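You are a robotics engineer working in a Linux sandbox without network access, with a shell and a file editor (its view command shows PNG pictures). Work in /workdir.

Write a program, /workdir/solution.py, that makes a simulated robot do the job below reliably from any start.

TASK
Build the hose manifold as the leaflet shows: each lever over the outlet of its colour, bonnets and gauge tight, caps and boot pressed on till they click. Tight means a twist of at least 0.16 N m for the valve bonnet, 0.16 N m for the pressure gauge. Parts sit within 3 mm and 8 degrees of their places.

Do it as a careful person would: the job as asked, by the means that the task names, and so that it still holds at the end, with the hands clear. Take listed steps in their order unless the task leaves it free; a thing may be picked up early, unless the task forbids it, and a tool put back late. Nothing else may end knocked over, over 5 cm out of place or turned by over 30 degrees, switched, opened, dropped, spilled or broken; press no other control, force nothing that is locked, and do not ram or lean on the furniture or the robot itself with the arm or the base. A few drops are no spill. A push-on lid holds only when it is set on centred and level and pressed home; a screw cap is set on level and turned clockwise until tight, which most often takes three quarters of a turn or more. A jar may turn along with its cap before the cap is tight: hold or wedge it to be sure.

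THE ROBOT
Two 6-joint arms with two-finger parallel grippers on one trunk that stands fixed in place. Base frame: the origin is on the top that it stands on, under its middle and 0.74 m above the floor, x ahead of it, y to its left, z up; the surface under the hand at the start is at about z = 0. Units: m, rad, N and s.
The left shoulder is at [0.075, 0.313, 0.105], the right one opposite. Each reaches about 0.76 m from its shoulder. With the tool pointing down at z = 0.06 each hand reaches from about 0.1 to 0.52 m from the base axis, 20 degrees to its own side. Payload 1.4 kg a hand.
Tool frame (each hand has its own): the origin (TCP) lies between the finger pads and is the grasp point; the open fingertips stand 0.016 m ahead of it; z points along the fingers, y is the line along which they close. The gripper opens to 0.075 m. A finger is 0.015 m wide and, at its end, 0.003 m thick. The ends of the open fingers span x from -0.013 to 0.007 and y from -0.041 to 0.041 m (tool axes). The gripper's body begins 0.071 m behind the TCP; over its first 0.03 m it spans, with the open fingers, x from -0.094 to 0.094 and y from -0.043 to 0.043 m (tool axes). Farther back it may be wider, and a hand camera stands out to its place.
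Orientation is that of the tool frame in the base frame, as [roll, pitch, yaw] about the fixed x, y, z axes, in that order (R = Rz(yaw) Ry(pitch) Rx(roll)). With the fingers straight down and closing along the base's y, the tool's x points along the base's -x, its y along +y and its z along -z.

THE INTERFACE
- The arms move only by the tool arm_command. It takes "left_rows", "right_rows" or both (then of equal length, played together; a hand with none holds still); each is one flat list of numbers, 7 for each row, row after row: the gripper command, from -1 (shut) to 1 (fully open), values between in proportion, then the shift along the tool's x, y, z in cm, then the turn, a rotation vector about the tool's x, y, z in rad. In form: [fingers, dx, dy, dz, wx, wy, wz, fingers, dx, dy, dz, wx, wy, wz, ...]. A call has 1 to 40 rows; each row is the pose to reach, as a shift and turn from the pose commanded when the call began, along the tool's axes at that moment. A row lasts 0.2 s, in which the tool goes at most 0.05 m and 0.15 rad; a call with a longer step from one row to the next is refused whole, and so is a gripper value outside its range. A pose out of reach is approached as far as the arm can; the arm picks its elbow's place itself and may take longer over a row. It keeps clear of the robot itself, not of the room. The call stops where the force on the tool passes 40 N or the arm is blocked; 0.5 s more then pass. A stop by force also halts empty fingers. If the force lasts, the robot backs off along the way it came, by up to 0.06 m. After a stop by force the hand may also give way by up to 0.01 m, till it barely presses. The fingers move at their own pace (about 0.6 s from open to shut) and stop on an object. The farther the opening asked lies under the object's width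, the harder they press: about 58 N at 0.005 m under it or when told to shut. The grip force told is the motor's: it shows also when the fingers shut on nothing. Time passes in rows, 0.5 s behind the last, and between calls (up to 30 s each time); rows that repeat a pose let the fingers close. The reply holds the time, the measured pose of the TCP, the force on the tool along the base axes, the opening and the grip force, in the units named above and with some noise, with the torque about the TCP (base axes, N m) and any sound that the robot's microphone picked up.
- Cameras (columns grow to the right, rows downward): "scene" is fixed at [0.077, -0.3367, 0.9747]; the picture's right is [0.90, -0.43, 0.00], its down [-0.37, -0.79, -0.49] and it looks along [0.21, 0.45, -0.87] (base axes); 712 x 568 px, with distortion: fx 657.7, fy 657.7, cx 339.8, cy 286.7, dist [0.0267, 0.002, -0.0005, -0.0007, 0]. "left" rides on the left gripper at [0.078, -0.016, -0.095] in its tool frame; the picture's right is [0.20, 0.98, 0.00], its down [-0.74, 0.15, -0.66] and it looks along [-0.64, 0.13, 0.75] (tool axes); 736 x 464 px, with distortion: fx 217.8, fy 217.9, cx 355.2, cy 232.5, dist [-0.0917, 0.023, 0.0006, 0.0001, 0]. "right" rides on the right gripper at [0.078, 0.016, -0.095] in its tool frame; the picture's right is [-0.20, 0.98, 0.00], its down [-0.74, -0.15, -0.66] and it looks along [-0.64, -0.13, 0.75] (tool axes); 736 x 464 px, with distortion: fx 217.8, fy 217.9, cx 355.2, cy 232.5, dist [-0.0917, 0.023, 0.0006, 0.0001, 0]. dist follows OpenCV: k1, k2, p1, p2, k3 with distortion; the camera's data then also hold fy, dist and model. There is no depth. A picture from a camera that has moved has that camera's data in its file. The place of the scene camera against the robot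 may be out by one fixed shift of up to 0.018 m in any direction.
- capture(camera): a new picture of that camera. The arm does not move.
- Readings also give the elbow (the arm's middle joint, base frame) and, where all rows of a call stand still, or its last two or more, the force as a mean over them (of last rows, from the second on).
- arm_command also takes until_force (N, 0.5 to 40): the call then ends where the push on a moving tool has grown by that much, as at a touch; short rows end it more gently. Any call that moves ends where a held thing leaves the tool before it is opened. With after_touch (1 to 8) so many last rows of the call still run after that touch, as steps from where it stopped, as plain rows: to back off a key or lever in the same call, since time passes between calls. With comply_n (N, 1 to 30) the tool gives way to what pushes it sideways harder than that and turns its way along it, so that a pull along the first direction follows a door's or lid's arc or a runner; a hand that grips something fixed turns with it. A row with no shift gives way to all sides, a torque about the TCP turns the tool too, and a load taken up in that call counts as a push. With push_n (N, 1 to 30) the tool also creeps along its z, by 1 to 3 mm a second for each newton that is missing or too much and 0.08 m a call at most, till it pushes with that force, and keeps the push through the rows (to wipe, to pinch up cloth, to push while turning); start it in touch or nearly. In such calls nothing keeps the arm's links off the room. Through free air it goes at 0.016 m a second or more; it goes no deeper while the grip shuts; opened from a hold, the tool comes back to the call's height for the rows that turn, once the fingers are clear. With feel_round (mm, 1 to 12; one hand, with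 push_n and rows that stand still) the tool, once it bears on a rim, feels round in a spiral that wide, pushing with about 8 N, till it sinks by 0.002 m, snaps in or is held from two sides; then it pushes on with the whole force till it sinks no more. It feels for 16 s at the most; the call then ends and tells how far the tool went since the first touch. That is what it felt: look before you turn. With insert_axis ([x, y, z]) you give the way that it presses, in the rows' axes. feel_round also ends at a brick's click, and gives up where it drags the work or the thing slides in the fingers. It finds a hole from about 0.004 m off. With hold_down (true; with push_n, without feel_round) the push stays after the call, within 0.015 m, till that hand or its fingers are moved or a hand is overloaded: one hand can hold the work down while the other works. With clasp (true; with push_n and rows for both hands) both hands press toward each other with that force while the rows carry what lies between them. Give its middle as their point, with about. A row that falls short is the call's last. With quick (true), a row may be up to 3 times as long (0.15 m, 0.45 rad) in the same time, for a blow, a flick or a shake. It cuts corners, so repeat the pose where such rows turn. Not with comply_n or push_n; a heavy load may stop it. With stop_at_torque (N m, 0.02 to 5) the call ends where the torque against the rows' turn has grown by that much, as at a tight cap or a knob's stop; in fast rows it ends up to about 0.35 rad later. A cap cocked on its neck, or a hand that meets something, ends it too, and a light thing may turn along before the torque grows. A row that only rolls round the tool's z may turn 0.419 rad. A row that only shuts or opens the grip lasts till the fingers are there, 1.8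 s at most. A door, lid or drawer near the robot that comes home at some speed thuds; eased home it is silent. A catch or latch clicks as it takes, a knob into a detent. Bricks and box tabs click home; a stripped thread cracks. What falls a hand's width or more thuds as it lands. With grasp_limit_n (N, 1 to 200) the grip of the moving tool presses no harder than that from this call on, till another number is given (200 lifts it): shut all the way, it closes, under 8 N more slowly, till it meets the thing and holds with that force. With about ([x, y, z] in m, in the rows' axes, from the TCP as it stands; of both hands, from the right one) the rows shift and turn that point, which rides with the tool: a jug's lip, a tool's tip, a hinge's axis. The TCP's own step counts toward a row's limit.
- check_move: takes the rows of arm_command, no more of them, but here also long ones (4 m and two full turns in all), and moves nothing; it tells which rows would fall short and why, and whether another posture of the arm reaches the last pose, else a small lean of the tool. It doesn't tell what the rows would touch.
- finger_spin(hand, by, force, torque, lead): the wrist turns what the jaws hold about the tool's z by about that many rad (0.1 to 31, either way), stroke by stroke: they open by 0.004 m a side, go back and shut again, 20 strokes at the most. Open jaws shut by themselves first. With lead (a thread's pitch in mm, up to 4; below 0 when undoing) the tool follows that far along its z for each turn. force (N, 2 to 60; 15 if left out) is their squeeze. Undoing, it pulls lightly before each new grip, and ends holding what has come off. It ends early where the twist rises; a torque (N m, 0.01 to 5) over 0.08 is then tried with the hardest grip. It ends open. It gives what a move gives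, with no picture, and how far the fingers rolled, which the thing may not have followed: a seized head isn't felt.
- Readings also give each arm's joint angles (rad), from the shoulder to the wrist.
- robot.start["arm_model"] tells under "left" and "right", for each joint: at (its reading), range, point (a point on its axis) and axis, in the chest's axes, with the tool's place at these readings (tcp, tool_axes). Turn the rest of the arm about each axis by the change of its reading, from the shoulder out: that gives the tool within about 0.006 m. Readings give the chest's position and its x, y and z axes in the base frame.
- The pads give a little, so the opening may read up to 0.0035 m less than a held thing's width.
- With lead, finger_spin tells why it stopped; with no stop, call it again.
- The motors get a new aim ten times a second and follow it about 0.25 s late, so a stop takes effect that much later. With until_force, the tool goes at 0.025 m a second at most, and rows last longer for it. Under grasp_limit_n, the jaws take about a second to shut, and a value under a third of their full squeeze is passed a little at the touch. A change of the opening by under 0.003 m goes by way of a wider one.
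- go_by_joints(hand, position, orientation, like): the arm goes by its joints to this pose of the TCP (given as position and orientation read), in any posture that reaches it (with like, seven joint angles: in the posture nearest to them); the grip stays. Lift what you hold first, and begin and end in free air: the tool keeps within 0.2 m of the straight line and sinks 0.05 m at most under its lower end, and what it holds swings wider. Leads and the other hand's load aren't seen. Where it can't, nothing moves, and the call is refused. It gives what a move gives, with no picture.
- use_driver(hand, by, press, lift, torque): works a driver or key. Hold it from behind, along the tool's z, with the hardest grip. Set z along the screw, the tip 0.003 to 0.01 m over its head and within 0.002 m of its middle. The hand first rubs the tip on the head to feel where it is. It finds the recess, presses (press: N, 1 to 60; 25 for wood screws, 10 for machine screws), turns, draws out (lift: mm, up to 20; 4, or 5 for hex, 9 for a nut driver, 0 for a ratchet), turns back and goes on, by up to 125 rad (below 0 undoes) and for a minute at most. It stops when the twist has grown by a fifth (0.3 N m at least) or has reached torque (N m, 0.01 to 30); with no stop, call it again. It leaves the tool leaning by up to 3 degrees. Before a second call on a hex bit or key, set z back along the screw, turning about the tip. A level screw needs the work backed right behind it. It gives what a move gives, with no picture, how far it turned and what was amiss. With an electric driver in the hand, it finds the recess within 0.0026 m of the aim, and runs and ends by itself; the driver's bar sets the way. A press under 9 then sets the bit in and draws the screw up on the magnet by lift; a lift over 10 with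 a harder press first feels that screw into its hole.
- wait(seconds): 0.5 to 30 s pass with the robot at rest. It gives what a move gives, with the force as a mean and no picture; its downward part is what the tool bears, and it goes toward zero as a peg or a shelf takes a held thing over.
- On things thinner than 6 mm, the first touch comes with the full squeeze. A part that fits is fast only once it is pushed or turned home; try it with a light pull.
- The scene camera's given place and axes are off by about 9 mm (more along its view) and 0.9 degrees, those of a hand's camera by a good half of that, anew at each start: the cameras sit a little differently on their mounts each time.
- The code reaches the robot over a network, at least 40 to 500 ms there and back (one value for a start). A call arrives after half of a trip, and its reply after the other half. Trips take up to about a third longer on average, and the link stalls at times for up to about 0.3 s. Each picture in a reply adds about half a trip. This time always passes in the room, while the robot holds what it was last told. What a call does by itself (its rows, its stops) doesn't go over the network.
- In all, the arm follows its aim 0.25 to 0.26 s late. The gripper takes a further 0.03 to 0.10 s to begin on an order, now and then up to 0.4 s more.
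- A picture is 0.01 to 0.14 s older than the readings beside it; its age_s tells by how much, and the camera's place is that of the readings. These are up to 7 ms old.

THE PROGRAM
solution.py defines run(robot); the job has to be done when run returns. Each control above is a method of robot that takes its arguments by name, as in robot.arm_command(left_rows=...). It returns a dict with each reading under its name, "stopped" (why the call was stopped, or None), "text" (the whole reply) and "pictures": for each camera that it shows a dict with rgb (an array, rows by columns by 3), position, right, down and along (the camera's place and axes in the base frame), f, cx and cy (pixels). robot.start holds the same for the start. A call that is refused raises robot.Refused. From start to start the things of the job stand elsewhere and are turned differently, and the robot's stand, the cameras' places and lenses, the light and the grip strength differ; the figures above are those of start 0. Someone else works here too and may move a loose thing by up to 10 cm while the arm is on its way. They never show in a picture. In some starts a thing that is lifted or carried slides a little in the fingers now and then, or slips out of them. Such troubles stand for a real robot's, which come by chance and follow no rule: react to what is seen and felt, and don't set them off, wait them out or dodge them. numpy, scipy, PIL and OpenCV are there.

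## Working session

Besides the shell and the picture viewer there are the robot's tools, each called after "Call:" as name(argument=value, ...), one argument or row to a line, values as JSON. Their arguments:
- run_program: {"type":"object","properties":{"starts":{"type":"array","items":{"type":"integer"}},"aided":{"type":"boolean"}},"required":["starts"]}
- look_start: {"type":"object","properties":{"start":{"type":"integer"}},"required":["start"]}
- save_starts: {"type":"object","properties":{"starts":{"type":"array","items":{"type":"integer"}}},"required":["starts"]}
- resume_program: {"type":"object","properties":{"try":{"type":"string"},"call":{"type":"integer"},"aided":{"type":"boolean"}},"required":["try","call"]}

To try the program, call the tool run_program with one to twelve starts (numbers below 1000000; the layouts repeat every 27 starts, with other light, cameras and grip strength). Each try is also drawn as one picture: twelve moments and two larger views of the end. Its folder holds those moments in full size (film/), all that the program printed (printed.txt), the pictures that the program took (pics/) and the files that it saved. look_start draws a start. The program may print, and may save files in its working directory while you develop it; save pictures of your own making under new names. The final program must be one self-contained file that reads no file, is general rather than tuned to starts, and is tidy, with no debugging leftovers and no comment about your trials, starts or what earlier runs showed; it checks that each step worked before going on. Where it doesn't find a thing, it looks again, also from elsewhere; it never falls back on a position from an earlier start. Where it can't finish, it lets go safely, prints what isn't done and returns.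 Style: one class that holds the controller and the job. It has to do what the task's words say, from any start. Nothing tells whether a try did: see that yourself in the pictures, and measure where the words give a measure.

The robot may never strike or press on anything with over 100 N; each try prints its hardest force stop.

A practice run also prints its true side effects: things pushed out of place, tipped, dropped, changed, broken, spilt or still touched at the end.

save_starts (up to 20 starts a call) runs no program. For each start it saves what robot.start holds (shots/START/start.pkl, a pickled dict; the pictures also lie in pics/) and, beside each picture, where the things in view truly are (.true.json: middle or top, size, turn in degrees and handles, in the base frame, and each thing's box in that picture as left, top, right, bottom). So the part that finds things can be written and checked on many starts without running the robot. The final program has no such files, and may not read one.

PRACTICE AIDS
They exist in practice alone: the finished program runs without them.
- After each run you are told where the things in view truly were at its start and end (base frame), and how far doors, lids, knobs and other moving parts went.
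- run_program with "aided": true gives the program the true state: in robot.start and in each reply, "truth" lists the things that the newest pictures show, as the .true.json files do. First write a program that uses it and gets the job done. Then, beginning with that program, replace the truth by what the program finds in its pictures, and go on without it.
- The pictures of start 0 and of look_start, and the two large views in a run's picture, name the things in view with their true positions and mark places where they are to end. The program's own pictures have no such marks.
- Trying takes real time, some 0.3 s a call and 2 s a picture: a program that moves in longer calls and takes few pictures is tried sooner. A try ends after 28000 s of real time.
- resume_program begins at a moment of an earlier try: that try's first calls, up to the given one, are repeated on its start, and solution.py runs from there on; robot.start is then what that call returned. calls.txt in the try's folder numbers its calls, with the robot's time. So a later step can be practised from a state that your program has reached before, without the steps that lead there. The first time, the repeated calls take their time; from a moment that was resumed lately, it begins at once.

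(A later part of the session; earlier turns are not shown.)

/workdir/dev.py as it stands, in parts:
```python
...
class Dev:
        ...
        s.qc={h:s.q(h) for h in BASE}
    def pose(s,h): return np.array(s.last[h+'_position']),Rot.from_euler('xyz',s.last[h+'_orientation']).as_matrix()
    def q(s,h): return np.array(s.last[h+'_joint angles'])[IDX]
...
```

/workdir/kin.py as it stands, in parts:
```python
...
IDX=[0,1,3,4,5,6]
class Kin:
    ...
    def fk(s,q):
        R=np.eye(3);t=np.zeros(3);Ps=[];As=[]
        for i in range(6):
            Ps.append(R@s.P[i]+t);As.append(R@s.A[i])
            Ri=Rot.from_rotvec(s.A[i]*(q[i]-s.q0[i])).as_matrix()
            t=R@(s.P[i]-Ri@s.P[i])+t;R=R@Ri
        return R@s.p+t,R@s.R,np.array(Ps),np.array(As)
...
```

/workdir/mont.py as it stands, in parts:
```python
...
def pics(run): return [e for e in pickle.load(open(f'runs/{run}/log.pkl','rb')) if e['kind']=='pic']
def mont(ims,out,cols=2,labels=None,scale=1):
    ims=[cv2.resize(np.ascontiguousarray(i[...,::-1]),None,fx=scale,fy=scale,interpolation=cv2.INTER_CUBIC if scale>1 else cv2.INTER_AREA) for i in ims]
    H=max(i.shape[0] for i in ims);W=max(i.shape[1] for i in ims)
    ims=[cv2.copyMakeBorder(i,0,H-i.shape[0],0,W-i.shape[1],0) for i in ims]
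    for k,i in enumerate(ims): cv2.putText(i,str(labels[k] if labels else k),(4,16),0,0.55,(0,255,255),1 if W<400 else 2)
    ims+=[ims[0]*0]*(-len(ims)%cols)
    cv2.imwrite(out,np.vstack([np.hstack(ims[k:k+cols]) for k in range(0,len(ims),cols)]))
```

View /workdir/v/a.png

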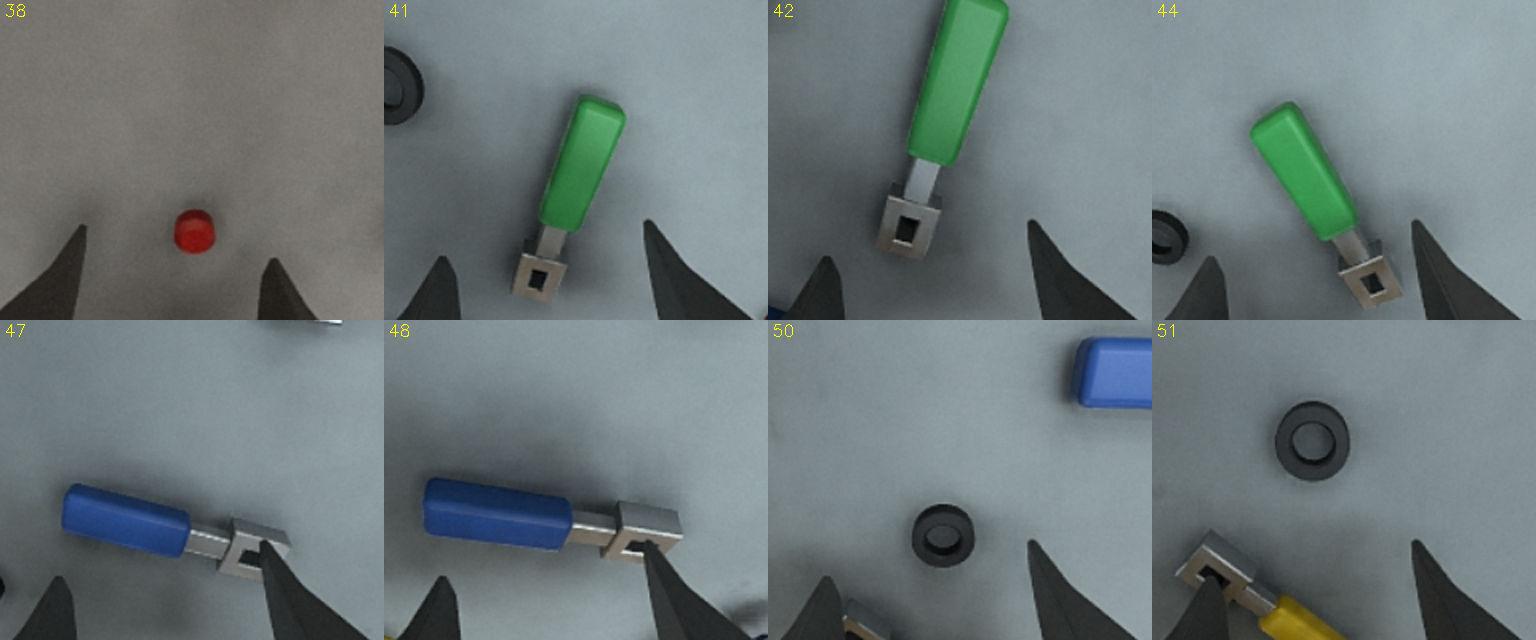

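View /workdir/v/b.png

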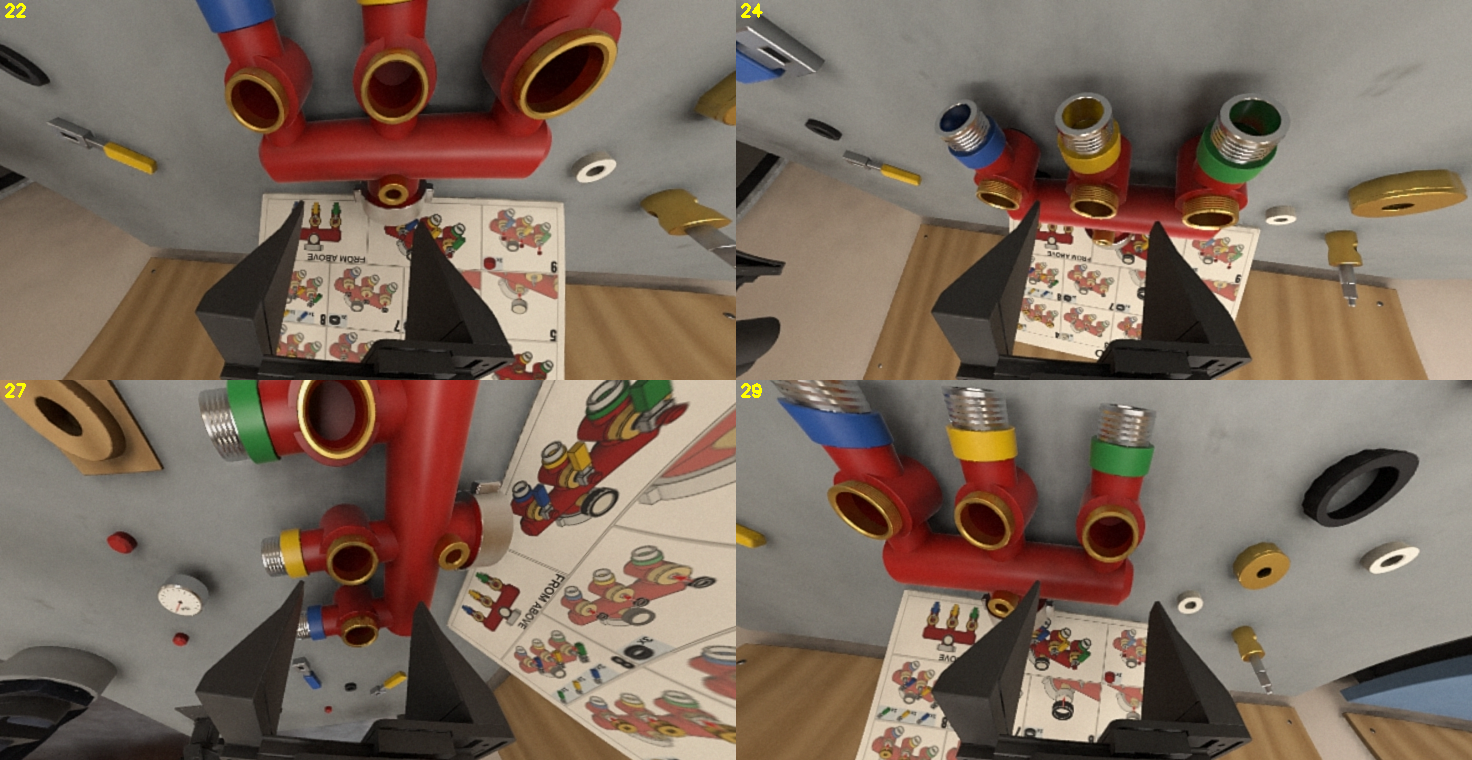

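```bash
cd /workdir; cat > vis0.py <<'E'
import numpy as np, cv2
from scipy.spatial.transform import Rotation as Rot
def rv(w): return cv2.Rodrigues(np.asarray(w,float))[0]
def lg(R): return Rot.from_matrix(R).as_rotvec()
def unit(v): return v/np.maximum(np.linalg.norm(v,axis=-1,keepdims=True),1e-12)
def pose(p=(0,0,0),R=np.eye(3)):
    T=np.eye(4);T[:3,:3]=R;T[:3,3]=p;return T
def ap(T,P): return P@T[:3,:3].T+T[:3,3]
inv=np.linalg.inv
class View:
    def __init__(s,c):
        s.rgb=np.asarray(c['rgb']); s.f=np.array([c['f'],c.get('fy',c['f'])]); s.c=np.array([c['cx'],c['cy']]); s.k=np.array(c['dist'],float)
        s.T=pose(c['position'],Rot.from_matrix(np.array([c['right'],c['down'],c['along']]).T).as_matrix()); s.T0=s.T.copy()
        s.img=cv2.GaussianBlur(s.rgb.astype(np.float32),(0,0),0.6)
        s.free=np.ones(s.rgb.shape[:2],bool)
    def px(s,P):
        z=np.maximum(P[...,2],1e-3); x=P[...,0]/z;y=P[...,1]/z;k1,k2,p1,p2,k3=s.k
        r=x*x+y*y; g=1+r*(k1+r*(k2+r*k3))
        return np.stack([x*g+2*p1*x*y+p2*(r+2*x*x),y*g+p1*(r+2*y*y)+2*p2*x*y],-1)*s.f+s.c
    def proj(s,P): return s.px(ap(inv(s.T),np.asarray(P,float)))
    def rays(s,uv):
        K=np.array([[s.f[0],0,s.c[0]],[0,s.f[1],s.c[1]],[0,0,1]])
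        xy=cv2.undistortPointsIter(np.asarray(uv,float).reshape(-1,1,2),K,s.k,None,None,(3,30,1e-8)).reshape(-1,2)
        return np.c_[xy,np.ones(len(xy))]
    def onplane(s,uv,z):
        d=s.rays(uv)@s.T[:3,:3].T
        return s.T[:3,3]+d*((z-s.T[2,3])/d[:,2])[:,None]
def tube(r,z0,z1,hole=0,at=(0,0,0),R=np.eye(3),skip=''): return dict(k='t',r=r,z0=z0,z1=z1,h=hole,T=pose(at,R),skip=skip)
def box(hx,hy,z0,z1,hole=None,at=(0,0,0),R=np.eye(3),skip=''): return dict(k='b',r=(hx,hy),z0=z0,z1=z1,h=hole,T=pose(at,R),skip=skip)
def span(kind,r,P,D):
    if kind=='t':
        a=np.maximum((D[:,:2]**2).sum(1),1e-12);b=(P[:,:2]*D[:,:2]).sum(1);c=(P[:,:2]**2).sum(1)-r*r
        q=np.sqrt(np.maximum(b*b-a*c,0));return (-b-q)/a,(-b+q)/a
    d=np.where(abs(D[:,:2])<1e-9,1e-9,D[:,:2]);t0=(-r-P[:,:2])/d;t1=(r-P[:,:2])/d
    return np.minimum(t0,t1).max(1),np.maximum(t0,t1).min(1)
def hidden(solids,P,eye):
    out=np.zeros(len(P),bool);e=1e-4
    for s in solids:
        Ti=inv(s['T']);p=ap(Ti,P);D=ap(Ti,eye)-p;L=np.linalg.norm(D,axis=1);D=D/L[:,None]
        dz=np.where(abs(D[:,2])<1e-9,1e-9,D[:,2]);t0=(s['z0']+e-p[:,2])/dz;t1=(s['z1']-e-p[:,2])/dz
        a,b=span(s['k'],np.array(s['r'])-e,p,D)
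        a=np.maximum(np.maximum(a,np.minimum(t0,t1)),0);b=np.minimum(np.minimum(b,np.maximum(t0,t1)),L)
        n=b-a
        if s['h']:
            c,d=span(s['k'],np.array(s['h'])+e,p,D);n=n-np.maximum(np.minimum(b,d)-np.maximum(a,c),0)
        out|=n>1e-4
    return out
def edges(solids,eye,step=0.002):
    Ps=[];Ts=[]
    for s in solids:
        e=ap(inv(s['T']),eye);P=[];T=[]
        def seg(a,b):
            a=np.array(a,float);b=np.array(b,float);n=max(2,int(np.linalg.norm(b-a)/step))
            P.append(a+(b-a)*((np.arange(n)+.5)/n)[:,None]);T.append(np.tile(unit(b-a),(n,1)))
        for r,tag in ((s['r'],'TB'),(s['h'],'tb')):
            if not r: continue
            for z,t in ((s['z1'],tag[0]),(s['z0'],tag[1])):
                if t in s['skip']: continue
                if s['k']=='t':
                    n=s.get('n',max(12,int(2*np.pi*r/step)));a=np.arange(n)*2*np.pi/n
                    P.append(np.c_[r*np.cos(a),r*np.sin(a),z+0*a]);T.append(np.c_[-np.sin(a),np.cos(a),0*a])
                else:
                    c=[(r[0],r[1],z),(-r[0],r[1],z),(-r[0],-r[1],z),(r[0],-r[1],z)]
                    for i in range(4): seg(c[i-1],c[i])
        if 'S' not in s['skip']:
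            r=s['r']
            if s['k']=='t':
                d=np.hypot(e[0],e[1])
                c=[(r*np.cos(a),r*np.sin(a)) for a in np.arctan2(e[1],e[0])+np.array([1,-1])*np.arccos(r/d)] if d>r*1.05 else []
            else: c=[(i*r[0],j*r[1]) for i in (1,-1) for j in (1,-1)]
            for x,y in c: seg((x,y,s['z0']),(x,y,s['z1']))
        if P: Ps.append(ap(s['T'],np.vstack(P)));Ts.append(np.vstack(T)@s['T'][:3,:3].T)
    P=np.vstack(Ps);T=np.vstack(Ts);v=~hidden(solids,P,eye)
    return P[v],T[v]
def outline(v,solids,T,step=0.002):
    C=inv(v.T)@T;P,D=edges(solids,inv(C)[:3,3],step)
    uv=v.px(ap(C,P));t=unit(v.px(ap(C,P+D*1e-4))-uv);n=np.c_[t[:,1],-t[:,0]]
    H,W=v.free.shape;ok=(uv[:,0]>3)&(uv[:,0]<W-4)&(uv[:,1]>3)&(uv[:,1]<H-4)&(ap(C,P)[:,2]>0.02)
    ok[ok]=v.free[uv[ok,1].astype(int),uv[ok,0].astype(int)]
    return P[ok],uv[ok],n[ok]
def measure(v,uv,n,w):
    s=np.arange(-w-1,w+1.01,0.5);q=(uv[:,None]+n[:,None]*s[None,:,None]).astype(np.float32)
    I=cv2.remap(v.img,q[...,0],q[...,1],cv2.INTER_LINEAR,borderMode=cv2.BORDER_REPLICATE)
    g=np.linalg.norm(I[:,2:]-I[:,:-2],axis=2);s=s[1:-1]
    pk=(g[:,1:-1]>=g[:,:-2])&(g[:,1:-1]>g[:,2:])
    sc=pk*np.sqrt(g[:,1:-1])*np.exp(-0.5*(s[1:-1]/w)**2)
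    i=sc.argmax(1)+1;r=np.arange(len(uv));a,b,c=g[r,i-1],g[r,i],g[r,i+1]
    d=s[i]+0.25*(a-c)/np.minimum(a-2*b+c,-1e-6)
    return np.clip(d,-w-1,w+1),np.where(pk.any(1),np.clip((b-4)/16,0,1),0)
def shift(v,uv,n,w):
    if not hasattr(v,'gx'): v.gx=cv2.Sobel(v.img,-1,1,0)/8;v.gy=cv2.Sobel(v.img,-1,0,1)/8
    H,W=v.free.shape;o=np.arange(-w,w+1);S=np.zeros((len(o),len(o)))
    for (x,y),m in zip(np.round(uv).astype(int),n):
        ix=np.ix_(np.clip(y+o,0,H-1),np.clip(x+o,0,W-1));gx=v.gx[ix];gy=v.gy[ix]
        a=np.linalg.norm(gx*m[0]+gy*m[1],axis=2);b=np.linalg.norm(gx*m[1]-gy*m[0],axis=2)
        S+=np.clip((a-b)/(a+8),0,1)
    i,j=np.unravel_index(S.argmax(),S.shape);return np.array([o[j],o[i]]),S.max()/len(uv)
def draw(v,items,sc=1,roi=None):
    im=cv2.resize(v.rgb,None,fx=sc,fy=sc,interpolation=cv2.INTER_CUBIC)
    for solids,T in items:
        for p in outline(v,solids,T)[1]: cv2.circle(im,tuple(np.round(((p+.5)*sc-.5)*16).astype(int)),8,(255,0,255),-1,cv2.LINE_AA,4)
    if roi is not None: x,y,w,h=roi; x=max(x,0);y=max(y,0); im=im[int(y*sc):int((y+h)*sc),int(x*sc):int((x+w)*sc)]
    return im
E
cat > c1.py <<'E'
from vis0 import *; from mont import *; import json
T=json.load(open('shots/0/pics/000_scene.true.json'))['things']
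M={'gland ring':[tube(.016,0,.014,.0075)],'valve bonnet':[tube(.026,0,.022,.0075)],'spacer collar':[tube(.0135,0,.009,.0075)],'stem cap':[tube(.0095,0,.013)],'valve plug':[tube(.016,0,.045),tube(.007,.045,.075),tube(.0035,.09,.104)]}
items=[(M[t['name']],pose([*t['centre'][:2],0])) for t in T if t['name'] in M]
P=pics('004_start0')
mont([draw(View(P[i]['cam']),items)[:330] for i in (1,4,12,13,19,24)],'v/a.png')
E
python3 c1.py
```

```text
(no output)
```

View /workdir/v/a.png

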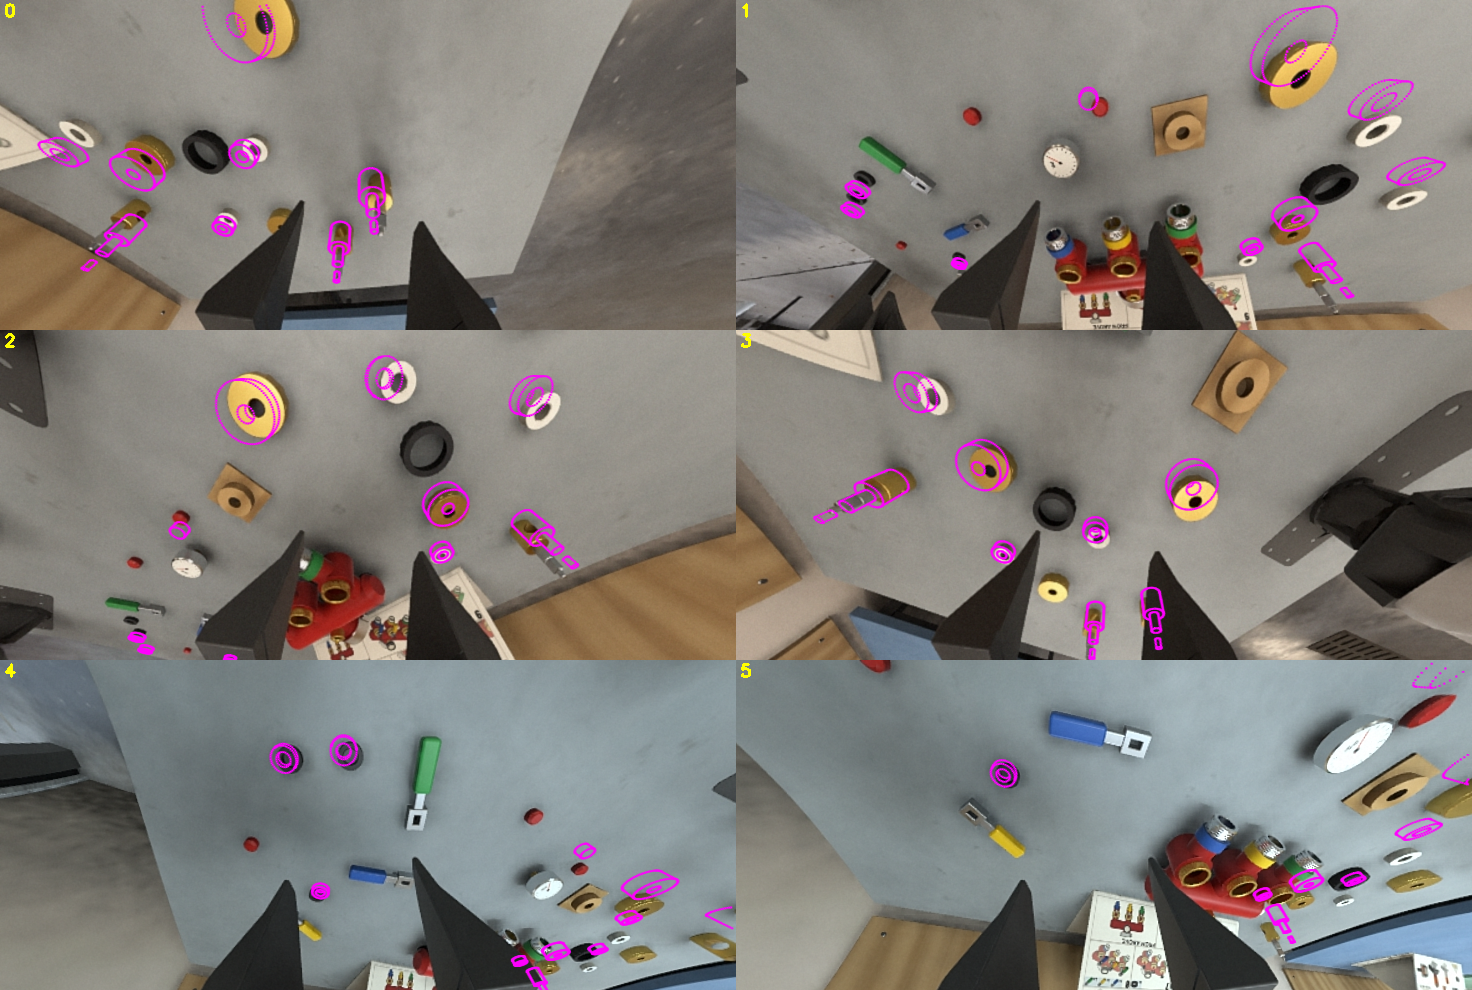

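```bash
cd /workdir; cat > c2.py <<'E'
from vis0 import *; from mont import *; import json
from scipy.optimize import least_squares
np.set_printoptions(precision=4,suppress=True,linewidth=200)
T=json.load(open('shots/0/pics/000_scene.true.json'))['things']+[dict(name='stem cap',centre=[0.194,0.034,0.007])]
M={'gland ring':[tube(.016,0,.014,.0075)],'valve bonnet':[tube(.026,0,.022,.0075)],'spacer collar':[tube(.0135,0,.009,.0075)],'stem cap':[tube(.0095,0,.013)]}
items=[(M[t['name']],pose([*t['centre'][:2],0])) for t in T if t['name'] in M]
def gmask(v):
    g=(v.rgb.max(2)<75).astype(np.uint8); g=cv2.morphologyEx(g,cv2.MORPH_OPEN,np.ones((3,3)))
    n,l=cv2.connectedComponents(g); m=(l==l[440,350]) if g[440,350] else g*0>0
    v.free=cv2.dilate(m.astype(np.uint8),np.ones((5,5)))==0
def d6(x): return pose(x[:3],rv(x[3:6]))
def refine(v,items,ws=(4,3,2,2)):
    for w in ws:
        A=[]
        for s,T in items:
            P,uv,n=outline(v,s,T)
            if len(P)<10: continue
            d,c=measure(v,uv,n,w); A.append((ap(T,P),uv+n*d[:,None],n,c))
        if len(A)<3: return None
        P,q,n,c=[np.concatenate(a) for a in zip(*A)]
        f=lambda x:(((v.px(ap(inv(v.T@d6(x)),P))-q)*n).sum(1))*c
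        r=least_squares(f,np.zeros(6),loss='cauchy',f_scale=0.7,x_scale=1e-3); v.T=v.T@d6(r.x)
    return len(A),np.median(abs(r.fun))
out=[]
if __name__=='__main__':
  P=pics('004_start0'); ims=[]
  for i,p in enumerate(P):
    v=View(p['cam']); gmask(v); obs=[]
    for s,T in items:
        Q,uv,n=outline(v,s,T)
        if len(Q)<25: continue
        c=ap(T,np.array([0,0,.008])); u=v.proj(c)
        if np.linalg.norm(c-v.T[:3,3])>0.45: continue
        d,sc=shift(v,uv[::2],n[::2],30)
        if sc>0.3: obs.append((c,u+d))
    if len(obs)<3: continue
    C,U=map(np.array,zip(*obs))
    r=least_squares(lambda x:np.r_[(v.px(ap(inv(v.T@d6(x)),C))-U).ravel(),x[:3]/0.005,x[3:]/0.06],np.zeros(6),loss='cauchy',f_scale=2,x_scale=1e-2)
    v.T=v.T@d6(r.x); res=refine(v,items)
    if res is None: continue
    print(i,p['h'],len(obs),res,((v.T[:3,3]-v.T0[:3,3])*1000).round(1),np.degrees(lg(v.T[:3,:3]@v.T0[:3,:3].T)).round(2))
    out.append((i,p['h'],res,v.T,v.T0,p['r'],p['qc']))
  pickle.dump(out,open('c2.pkl','wb'))
E
time python3 c2.py
```

```text
1 left 4 (5, np.float64(0.2760136596720717)) [ 7.4 -1.3  6.6] [-1.86 -2.43  3.03]
2 left 5 (5, np.float64(0.28071526405813796)) [ 3.4 -6.3 10.4] [-2.77 -1.06  3.33]
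3 left 5 (7, np.float64(0.2799720651170286)) [-5.2 -8.9  4.2] [-2.33 -0.5   3.21]
4 left 4 (10, np.float64(0.40936945378185463)) [-11.6  -5.2   2.2] [-1.86  0.64  3.1 ]
6 left 3 (4, np.float64(0.3545973971181921)) [-9.8  2.5  6.7] [0.01 2.49 2.41]
7 left 3 (5, np.float64(0.3535772090008331)) [-10.9  -3.3   2.1] [-2.09  1.05  2.53]
8 left 3 (4, np.float64(0.2941361006982739)) [-6.4 -7.   3.5] [-2.7  -0.52  2.57]
9 left 4 (4, np.float64(0.30194534508527904)) [ 0.2 -7.1  4.4] [-2.6  -1.89  2.49]
12 left 6 (10, np.float64(0.41350244850609524)) [-14.5   2.7  -2.2] [-2.74 -1.08  3.26]
13 left 5 (5, np.float64(0.3541867855645103)) [11.1  0.6  9.5] [-1.87 -1.41  2.87]
14 left 4 (5, np.float64(0.35819286642354853)) [ 5.5 -4.5  6.9] [-1.83 -0.13  3.07]
16 left 5 (9, np.float64(0.35827842990771785)) [-12.5  -1.4   1.7] [-2.73 -0.27  2.71]
17 left 4 (4, np.float64(0.2970795357060348)) [10.4 -9.3 10.6] [-2.29  0.33  3.55]
18 right 4 (7, np.float64(0.3916660373430992)) [ 6.3 -4.4 -1.8] [-2.51 -0.05  3.03]
19 right 4 (9, np.float64(0.3509674306913999)) [ 3.7 -2.9 -1.8] [-1.74  1.08  3.24]
25 right 3 (7, np.float64(0.34084274949625504)) [ 4.4 -3.1 -2.9] [-3.07 -0.37  3.11]
26 right 3 (3, np.float64(0.28454573934129246)) [ 2.5 -6.7 -2.4] [0.42 2.59 3.28]
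27 right 3 (7, np.float64(0.38516936579470085)) [ 5.1 -0.6 -3.2] [-1.27  1.29  3.  ]
28 right 3 (9, np.float64(0.33281692184106015)) [ 7.3  0.7 -3.6] [0.43 2.1  3.2 ]
31 right 3 (10, np.float64(0.4101924382994293)) [ 3.  -1.6 -1.4] [-0.43  1.49  2.87]
real	0m5.855s
user	0m5.335s
sys	0m0.218s
```

```bash
cd /workdir; cat > c3.py <<'E'
from c2 import *
from kin import Kin, IDX
st=pickle.load(open('shots/0/start.pkl','rb'))
K={h:Kin(st['arm_model'][h],np.array([0.0001,0,0.1051])) for h in ('left','right')}
O=pickle.load(open('c2.pkl','rb'))
def tool(r,h): return pose(r[h+'_position'],Rot.from_euler('xyz',r[h+'_orientation']).as_matrix())
def corr(k,q,dq):
    a=k.fk(q);b=k.fk(q+dq);return pose(b[0],b[1])@inv(pose(a[0],a[1]))
def grav(k,q):
    p,R,Ps,As=k.fk(q)
    ms=[(1.5,(Ps[1]+Ps[2])/2,2),(1.0,(Ps[2]+Ps[3])/2,3),(0.45,Ps[4],4),(0.4,Ps[5],5),(0.7,p-R[:,2]*0.09,6)]
    return np.array([sum(m*As[i]@np.cross(c-Ps[i],[0,0,-9.81]) for m,c,n in ms if n>i) for i in range(6)])
if __name__=='__main__':
 for h in ('left','right'):
  D=[o for o in O if o[1]==h and o[2][0]>=4]; k=K[h]
  for o in D[:3]:
    q=np.array(o[5][h+'_joint angles'])[IDX]; p,R=k.fk(q)[:2]; print('fk-read',(p-o[5][h+'_position'])*1000,'mount',(inv(tool(o[5],h))@o[4])[:3,3],grav(k,q).round(1))
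  for mode in (0,1,2):
    def f(x):
        r=[]
        for o in D:
            q=np.array(o[5][h+'_joint angles'])[IDX]
            dq=x[:6]+(mode>0)*x[12:18]*grav(k,q)*0.1+(mode>1)*x[18:24]*np.clip((o[6]-q)/0.005,-1,1)*0.1
            E=inv(o[3])@corr(k,q,dq)@o[4]@d6(x[6:12])
            r.append(np.r_[E[:3,3]*1000,np.degrees(lg(E[:3,:3]))*4])
        return np.r_[np.ravel(r),x[:6]/0.1,x[6:9]/0.006,x[9:12]/0.02,x[12:]/0.1]
    r=least_squares(f,np.zeros(24))
    e=r.fun[:6*len(D)].reshape(-1,6)/[1,1,1,4,4,4]
    print(h,mode,'dq',np.degrees(r.x[:6]).round(2),'mount',(r.x[6:9]*1000).round(1),np.degrees(r.x[9:12]).round(2),'sag',(r.x[12:18]*100).round(1),'bl',(r.x[18:]*100).round(1),'rms',e.std(0).round(2))
E
python3 c3.py
```

```text
fk-read [-0.1051  0.3415  0.1409] mount [ 0.0788 -0.0163 -0.0947] [ 0.   4.4  5.   0.  -0.   0. ]
fk-read [-0.4249 -0.0969  0.0085] mount [ 0.0786 -0.0168 -0.0945] [ 0.   4.3  5.   0.  -0.   0. ]
fk-read [-0.4307  0.1932 -0.1757] mount [ 0.0783 -0.0168 -0.0945] [ 0.   4.4  5.   0.   0.  -0. ]
left 0 dq [-1.25  0.14  0.84 -0.83 -2.25  2.07] mount [ -4.    0.6 -10.9] [-0.24 -0.09 -0.  ] sag [0. 0. 0. 0. 0. 0.] bl [0. 0. 0. 0. 0. 0.] rms [2.15 3.32 1.7  0.53 0.35 0.33]
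left 1 dq [-1.27  0.47 -2.24 -0.29 -2.27  2.02] mount [-3.9 -1.8 -8.8] [ 0.03 -0.    0.03] sag [ 0.  -0.8  7.4  8.7 18.3  0.6] bl [0. 0. 0. 0. 0. 0.] rms [2.17 3.27 1.57 0.52 0.35 0.32]
left 2 dq [-1.32  0.8  -2.08  0.04 -2.31  1.96] mount [-4.2 -2.2 -7.7] [-0.17 -0.01 -0.03] sag [ 0.  -1.6  6.4  6.5 22.4  0.1] bl [-1.7  1.3 -1.6 -0.5  5.   0.7] rms [2.12 3.25 1.71 0.5  0.3  0.24]
fk-read [ 0.5441  0.0299 -0.2569] mount [ 0.0785  0.016  -0.0945] [ 0.   4.3  5.   0.   0.  -0. ]
fk-read [ 0.428   0.0111 -0.147 ] mount [ 0.0786  0.0157 -0.0948] [ 0.   4.3  5.   0.   0.  -0. ]
fk-read [ 0.5457 -0.1758 -0.0981] mount [ 0.0788  0.0161 -0.0949] [ 0.   8.4  5.1  0.3  0.  -0. ]
right 0 dq [ 0.26  0.86  1.31  0.37  0.39 -2.78] mount [ 0.4  3.6 -1.1] [-0.61 -0.25 -0.37] sag [0. 0. 0. 0. 0. 0.] bl [0. 0. 0. 0. 0. 0.] rms [1.32 1.29 1.36 0.27 0.2  0.24]
right 1 dq [ 0.27  0.95  1.32  0.45  0.39 -2.77] mount [ 0.3  3.1 -0.6] [-0.57 -0.25 -0.38] sag [-0.  -0.2 -0.8 10.   2.5  0.7] bl [0. 0. 0. 0. 0. 0.] rms [1.32 1.29 1.3  0.24 0.2  0.24]
right 2 dq [ 0.13  0.77  1.77  0.69  0.07 -2.79] mount [ 0.3  2.  -0.2] [-0.35 -0.29 -0.41] sag [ 0.   0.4 -3.7  4.4  3.5  1.1] bl [ 5.  -1.6  1.  -2.7  5.8 -1. ] rms [1.26 1.08 0.97 0.15 0.16 0.33]
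```

```bash
cd /workdir; cat > c4.py <<'E'
from c3 import *
import vis0
from scipy.sparse import lil_matrix
RY=rv([0,np.pi/2,0]);RX=rv([-np.pi/2,0,0])
def Rz(a): return rv([0,0,a])
G=dict(ring_r=16,ring_h=14,ring_i=7.5,bon_r=26,bon_h=22,bon_i=7.5,col_r=13.5,col_h=9,col_i=7.5,cap_r=9.5,cap_h=13,
 pl_r=16,pl_h=46,st_r=7,st_h=74,sq_x=5.5,sq_y=4.2,sq_h=93,pin_r=3.5,pin_h=104,
 boot_r=28,boot_i=21,boot_h=20,g_r=22,g_0=20,g_1=42,stand_p=30,stand_ph=4,stand_r=20,stand_i=7,stand_h=18,
 hub_x=14,hub_y=11.5,hub_h=16,slot_x=6,slot_y=4.5,grip_0=32,grip_1=88,grip_y=10,grip_z0=0,grip_z1=14,
 pitch=88,seat_r=20.5,seat_i=16.5,seat_z=70,hs_r=27,hs_z=58,pipe_x=60,pipe_r=27,pipe_z=36,pipe_l=125,port_x=95,port_r=12,port_i=6,port_z=80,band_r=21,band_0=45,band_1=62,band_z=36)
def shapes(G):
    g=type('g',(),{k:v/1000 for k,v in G.items()})
    body=[]
    for y in (-g.pitch,0,g.pitch):
        body+=[tube(g.seat_r,g.hs_z,g.seat_z,g.seat_i,at=(0,y,0),skip='BbS'),tube(g.hs_r,0.005,g.hs_z,at=(0,y,0),skip='BS'),tube(g.band_r,-g.band_1,-g.band_0,at=(0,y,g.band_z),R=RY),tube(0.018,-g.band_1-.022,0,at=(0,y,g.band_z),R=RY,skip='TBS')]
    body+=[tube(g.pipe_r,-g.pipe_l,g.pipe_l,at=(g.pipe_x,0,g.pipe_z),R=RX,skip='TB'),tube(g.port_r,0.06,g.port_z,g.port_i,at=(g.port_x,0,0),skip='BbS')]
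    return dict(ring=[tube(g.ring_r,0,g.ring_h,g.ring_i)],bonnet=[tube(g.bon_r,0,g.bon_h,g.bon_i,skip='b')],collar=[tube(g.col_r,0,g.col_h,g.col_i)],cap=[tube(g.cap_r,0,g.cap_h)],
     plug=[tube(g.pl_r,0,g.pl_h),tube(g.st_r,g.pl_h,g.st_h),box(g.sq_x,g.sq_y,g.st_h,g.sq_h),tube(g.pin_r,g.sq_h,g.pin_h)],
     boot=[tube(g.boot_r,0,g.boot_h,g.boot_i,skip='BS')],gauge=[tube(g.g_r,g.g_0,g.g_1)],stand=[box(g.stand_p,g.stand_p,0,g.stand_ph,skip='BS'),tube(g.stand_r,g.stand_ph,g.stand_h,g.stand_i,skip='b')],
     lever=[box(g.hub_x,g.hub_y,0,g.hub_h,(g.slot_x,g.slot_y),skip='b'),box((g.grip_1-g.grip_0)/2,g.grip_y,g.grip_z0,g.grip_z1,at=((g.grip_1+g.grip_0)/2,0,0))],body=body)
NM={'gland ring':'ring','valve bonnet':'bonnet','spacer collar':'collar','stem cap':'cap','valve plug':'plug'}
LM=[[NM[t['name']],np.array([*t['centre'][:2],np.radians(t.get('yaw',0))]),True] for t in T if t['name'] in NM]
PICS=pics('004_start0')+pics('005_start0')
X={'left':np.r_[np.radians([-1.25,.14,.84,-.83,-2.25,2.07]),-.004,0,-.008,0,0,0,np.zeros(6)],'right':np.r_[np.radians([.26,.86,1.31,.37,.39,-2.78]),0,.003,0,np.radians([-.6,-.25,-.37]),np.zeros(6)]}
V=[]
for p in PICS:
    v=View(p['cam']);gmask(v);v.h=p['h'];v.q=np.array(p['r'][v.h+'_joint angles'])[IDX];v.qc=p['qc'];v.g=grav(K[v.h],v.q);v.e=np.zeros(6);V.append(v)
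    _,_,v.Ps,v.As=K[v.h].fk(v.q)
def model(v,x):
    dq=x[:6]+x[12:18]*v.g*0.1;T=np.eye(4)
    for i in range(6):
        R=rv(v.As[i]*dq[i]);T=T@pose(v.Ps[i]-R@v.Ps[i],R)
    return T@v.T0@d6(x[6:12])
def lp(l): return pose([l[0],l[1],0],Rz(l[2]))
def cand(solids,eye):
    h=vis0.hidden;vis0.hidden=lambda s,P,e:np.zeros(len(P),bool)
    for s in solids: s['n']=40
    r=edges(solids,eye,1);vis0.hidden=h;return r
def observe(w,maxd=0.3):
    S=shapes(G);obs=[]
    for i,v in enumerate(V):
        v.T=model(v,X[v.h])@d6(v.e)
        for j,(n,l,known) in enumerate(LM):
            Tl=lp(l);C=inv(v.T)@Tl;eye=inv(C)[:3,3]
            if np.linalg.norm(eye)>maxd*(1.3 if n in('ring','bonnet','body') else 1) or C[2,3]<0.05: continue
            P,D=cand(S[n],eye);uv=v.px(ap(C,P));t=unit(v.px(ap(C,P+D*1e-4))-uv);nn=np.c_[t[:,1],-t[:,0]]
            ok=(uv[:,0]>6)&(uv[:,0]<728)&(uv[:,1]>6)&(uv[:,1]<400)&~hidden(S[n],P,eye)
            if ok.sum()<10: continue
            ok[ok]=v.free[uv[ok,1].astype(int),uv[ok,0].astype(int)]
            if ok.sum()<15: continue
            d,c=measure(v,uv[ok],nn[ok],w);obs.append((i,j,ok,uv[ok]+nn[ok]*d[:,None],nn[ok],c))
    return obs
def ba(w,free_shape=(),sig=(0.001,0.003),maxd=0.3,sag=0.05):
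    obs=observe(w,maxd);keys=list(free_shape);nV=len(V);nL=len(LM)
    oX={'left':0,'right':18};oV=36;oL=oV+6*nV;oG=oL+3*nL;N=oG+len(keys)
    H=np.zeros((N,N));b=np.zeros(N);S=shapes(G);Sk=[shapes({**G,k:G[k]+0.01}) for k in keys];allr=[]
    for i,j,ok,q,n,c in obs:
        v=V[i];name,l,_=LM[j];eye=inv(inv(v.T)@lp(l))[:3,3];P=cand(S[name],eye)[0][ok]
        f=lambda T,l,P:((v.px(ap(inv(T)@lp(l),P))-q)*n).sum(1)
        r=f(v.T,l,P);e=1e-5;cols=[];idx=[];allr.append(r[c>0.5])
        if not hasattr(v,'dT') or v.dT[0] is not v.T: v.dT=[v.T]+[model(v,X[v.h]+np.eye(18)[k]*e)@d6(v.e) for k in range(18)]
        for k in range(18): cols.append((f(v.dT[k+1],l,P)-r)/e);idx.append(oX[v.h]+k)
        for k in range(6): cols.append((f(v.T@d6(np.eye(6)[k]*e),l,P)-r)/e);idx.append(oV+6*i+k)
        for k in range(3): cols.append((f(v.T,l+np.eye(3)[k]*e,P)-r)/e*(k<2 or name in('plug','lever','body','stand')));idx.append(oL+3*j+k)
        for k,s in enumerate(Sk):
            if all(np.allclose(a['r'],b_['r'],0,1e-9) and a['z0']==b_['z0'] and a['z1']==b_['z1'] and a['h']==b_['h'] and (a['T']==b_['T']).all() for a,b_ in zip(s[name],S[name])): continue
            cols.append((f(v.T,l,cand(s[name],eye)[0][ok])-r)/0.01);idx.append(oG+k)
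        J=np.array(cols).T;wt=c/(1+(r/(0.25*w))**2)
        H[np.ix_(idx,idx)]+=J.T@(J*wt[:,None]);b[idx]-=J.T@(r*wt)
    pr=np.r_[[.1]*6,[.006]*3,[.02]*3,[sag]*6]
    x0=np.r_[X['left'],X['right'],np.ravel([v.e for v in V]),np.ravel([np.r_[l[1][:2]-L0[j],0] if l[2] else np.zeros(3) for j,l in enumerate(LM)]),np.zeros(len(keys))]
    s=np.r_[pr,pr,np.tile([sig[0]]*3+[sig[1]]*3,nV),np.ravel([[.0003,.0003,.3] if l[2] else [.05,.05,.3] for l in LM]),[1.]*len(keys)]
    dx=np.linalg.solve(H+np.diag(1/s**2),b-x0/s**2)
    X['left']+=dx[:18];X['right']+=dx[18:36]
    for i,v in enumerate(V): v.e=v.e+dx[oV+6*i:oV+6*i+6];v.T=model(v,X[v.h])@d6(v.e)
    for j,l in enumerate(LM): l[1]=l[1]+dx[oL+3*j:oL+3*j+3]
    for k,key in enumerate(keys): G[key]+=dx[oG+k]
    print('w',w,'obs',len(obs),'med',np.median(abs(np.concatenate(allr))).round(3))
L0=[l[1][:2].copy() for l in LM]
def report():
    for h in X: x=X[h];print(h,'dq',np.degrees(x[:6]).round(2),'mount',(x[6:9]*1000).round(1),np.degrees(x[9:12]).round(2),'sag',(x[12:18]*100).round(1),'view rms',(np.array([v.e for v in V if v.h==h]).std(0)*[1000,1000,1000,57,57,57]).round(2))
def save(): pickle.dump((X,[v.e for v in V],LM,G),open('c4.pkl','wb'))
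def load():
    x,e,lm,g=pickle.load(open('c4.pkl','rb'));X.update(x);LM[:]=lm;G.update(g)
    for v,ee in zip(V,e): v.e=ee;v.T=model(v,X[v.h])@d6(v.e)
if __name__=='__main__':
    for w in (8,8,6,6,4,4,3,3): ba(w,sig=(0.0003,0.001))
    report()
    for w in (3,3,2,2): ba(w,[k for k in G if k.startswith(('ring','bon','col','cap','pl_'))])
    report();print({k:round(float(v),1) for k,v in list(G.items())[:13]});save()
    S=shapes(G);items=[(S[n],lp(l)) for n,l,_ in LM]
    mont([draw(V[i],items)[:300] for i in (1,4,12,19,34,39,53,82)],'v/a.png')
E
time python3 c4.py
```

```text
w 8 obs 190 med 2.604
w 8 obs 187 med 1.884
w 6 obs 185 med 1.157
w 6 obs 185 med 0.922
w 4 obs 185 med 0.606
w 4 obs 185 med 0.54
w 3 obs 185 med 0.46
w 3 obs 185 med 0.462
left dq [-1.04 -0.19 -0.42 -0.31 -2.17  1.59] mount [-6.1 -3.2 -7.6] [-0.32  0.52 -0.73] sag [ 0.  -0.2  2.3  5.7 -2.8  3.9] view rms [0.49 0.43 0.46 0.07 0.09 0.1 ]
right dq [ 0.13  3.37  2.59  1.06  0.58 -2.89] mount [ 1.9  1.8 -3.6] [-1.03 -0.4  -0.13] sag [ 0.  -2.4 -9.8  9.1 -6.   0.3] view rms [0.47 0.46 0.3  0.08 0.07 0.07]
w 3 obs 185 med 0.458
w 3 obs 188 med 0.35
w 2 obs 187 med 0.299
w 2 obs 187 med 0.287
left dq [-1.13 -0.39 -0.27 -0.46 -2.14  2.12] mount [-4.6 -3.  -6.3] [-0.08  0.05 -0.18] sag [0.  0.  2.5 6.6 0.9 0.6] view rms [0.99 1.11 0.71 0.14 0.14 0.15]
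right dq [ 0.27  3.33  1.37  0.86  0.55 -2.66] mount [ 1.1  1.6 -2.7] [-0.85 -0.23 -0.28] sag [ 0.  -3.  -4.8  4.9 -1.6  0.1] view rms [0.68 0.64 0.69 0.09 0.1  0.09]
{'ring_r': 15.9, 'ring_h': 13.2, 'ring_i': 7.4, 'bon_r': 25.3, 'bon_h': 21.4, 'bon_i': 7.4, 'col_r': 13.5, 'col_h': 7.8, 'col_i': 7.7, 'cap_r': 9.4, 'cap_h': 9.7, 'pl_r': 15.9, 'pl_h': 47.2}
real	0m16.445s
user	0m15.309s
sys	0m0.960s
```

View /workdir/v/a.png

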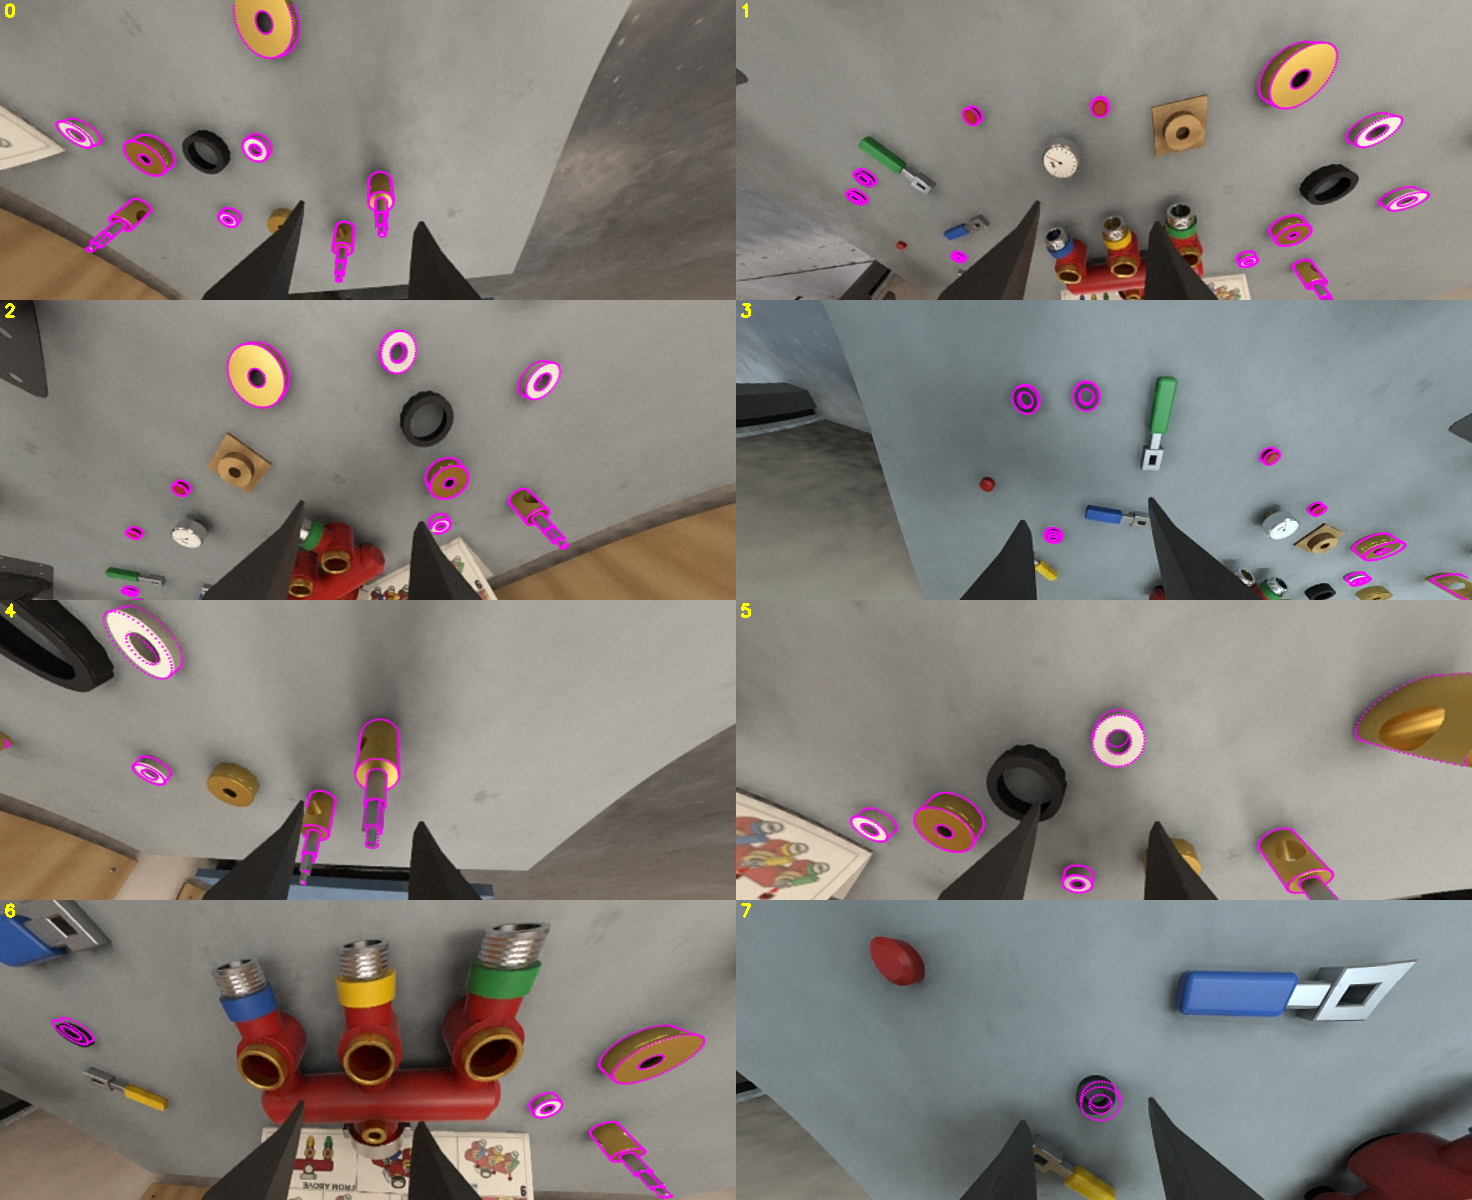

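```bash
cd /workdir; cat > c5.py <<'E'
from c4 import *
load()
def tri(obs):
    A=np.zeros((3,3));b=np.zeros(3)
    for i,uv in obs:
        v=V[i];d=unit(v.T[:3,:3]@v.rays(uv)[0]);M=np.eye(3)-np.outer(d,d);A+=M;b+=M@v.T[:3,3]
    return np.linalg.solve(A,b)
if __name__=='__main__':
  for n,o in dict(blue=[(53,(262,163)),(7,(356,186)),(54,(253,97))],yel=[(53,(366,162)),(7,(438,170)),(54,(394,85)),(59,(351,180))],green=[(53,(493,158)),(7,(532,154)),(54,(566,74))],port=[(53,(374,235)),(7,(442,225)),(54,(392,193)),(59,(454,174))],
   gauge=[(4,(325,160)),(12,(189,234)),(51,(385.5,156))],stand=[(4,(447,133)),(12,(236,172)),(48,(373,176))],boot=[(1,(205,153)),(12,(427,119)),(44,(386,137))]).items(): print(n,tri(o))
  mont([V[i].rgb[y:y+h,x:x+w] for i,x,y,w,h in ((34,340,110,80,160),(35,330,80,80,200))],'v/a.png',2,None,5)
E
python3 c5.py
```

```text
blue [0.4467 0.0792 0.0725]
yel [0.4468 0.1709 0.0668]
green [0.4358 0.2613 0.0762]
port [0.5298 0.1764 0.0788]
gauge [0.267  0.127  0.0287]
stand [0.2714 0.2695 0.0175]
boot [0.3869 0.4683 0.0137]
```

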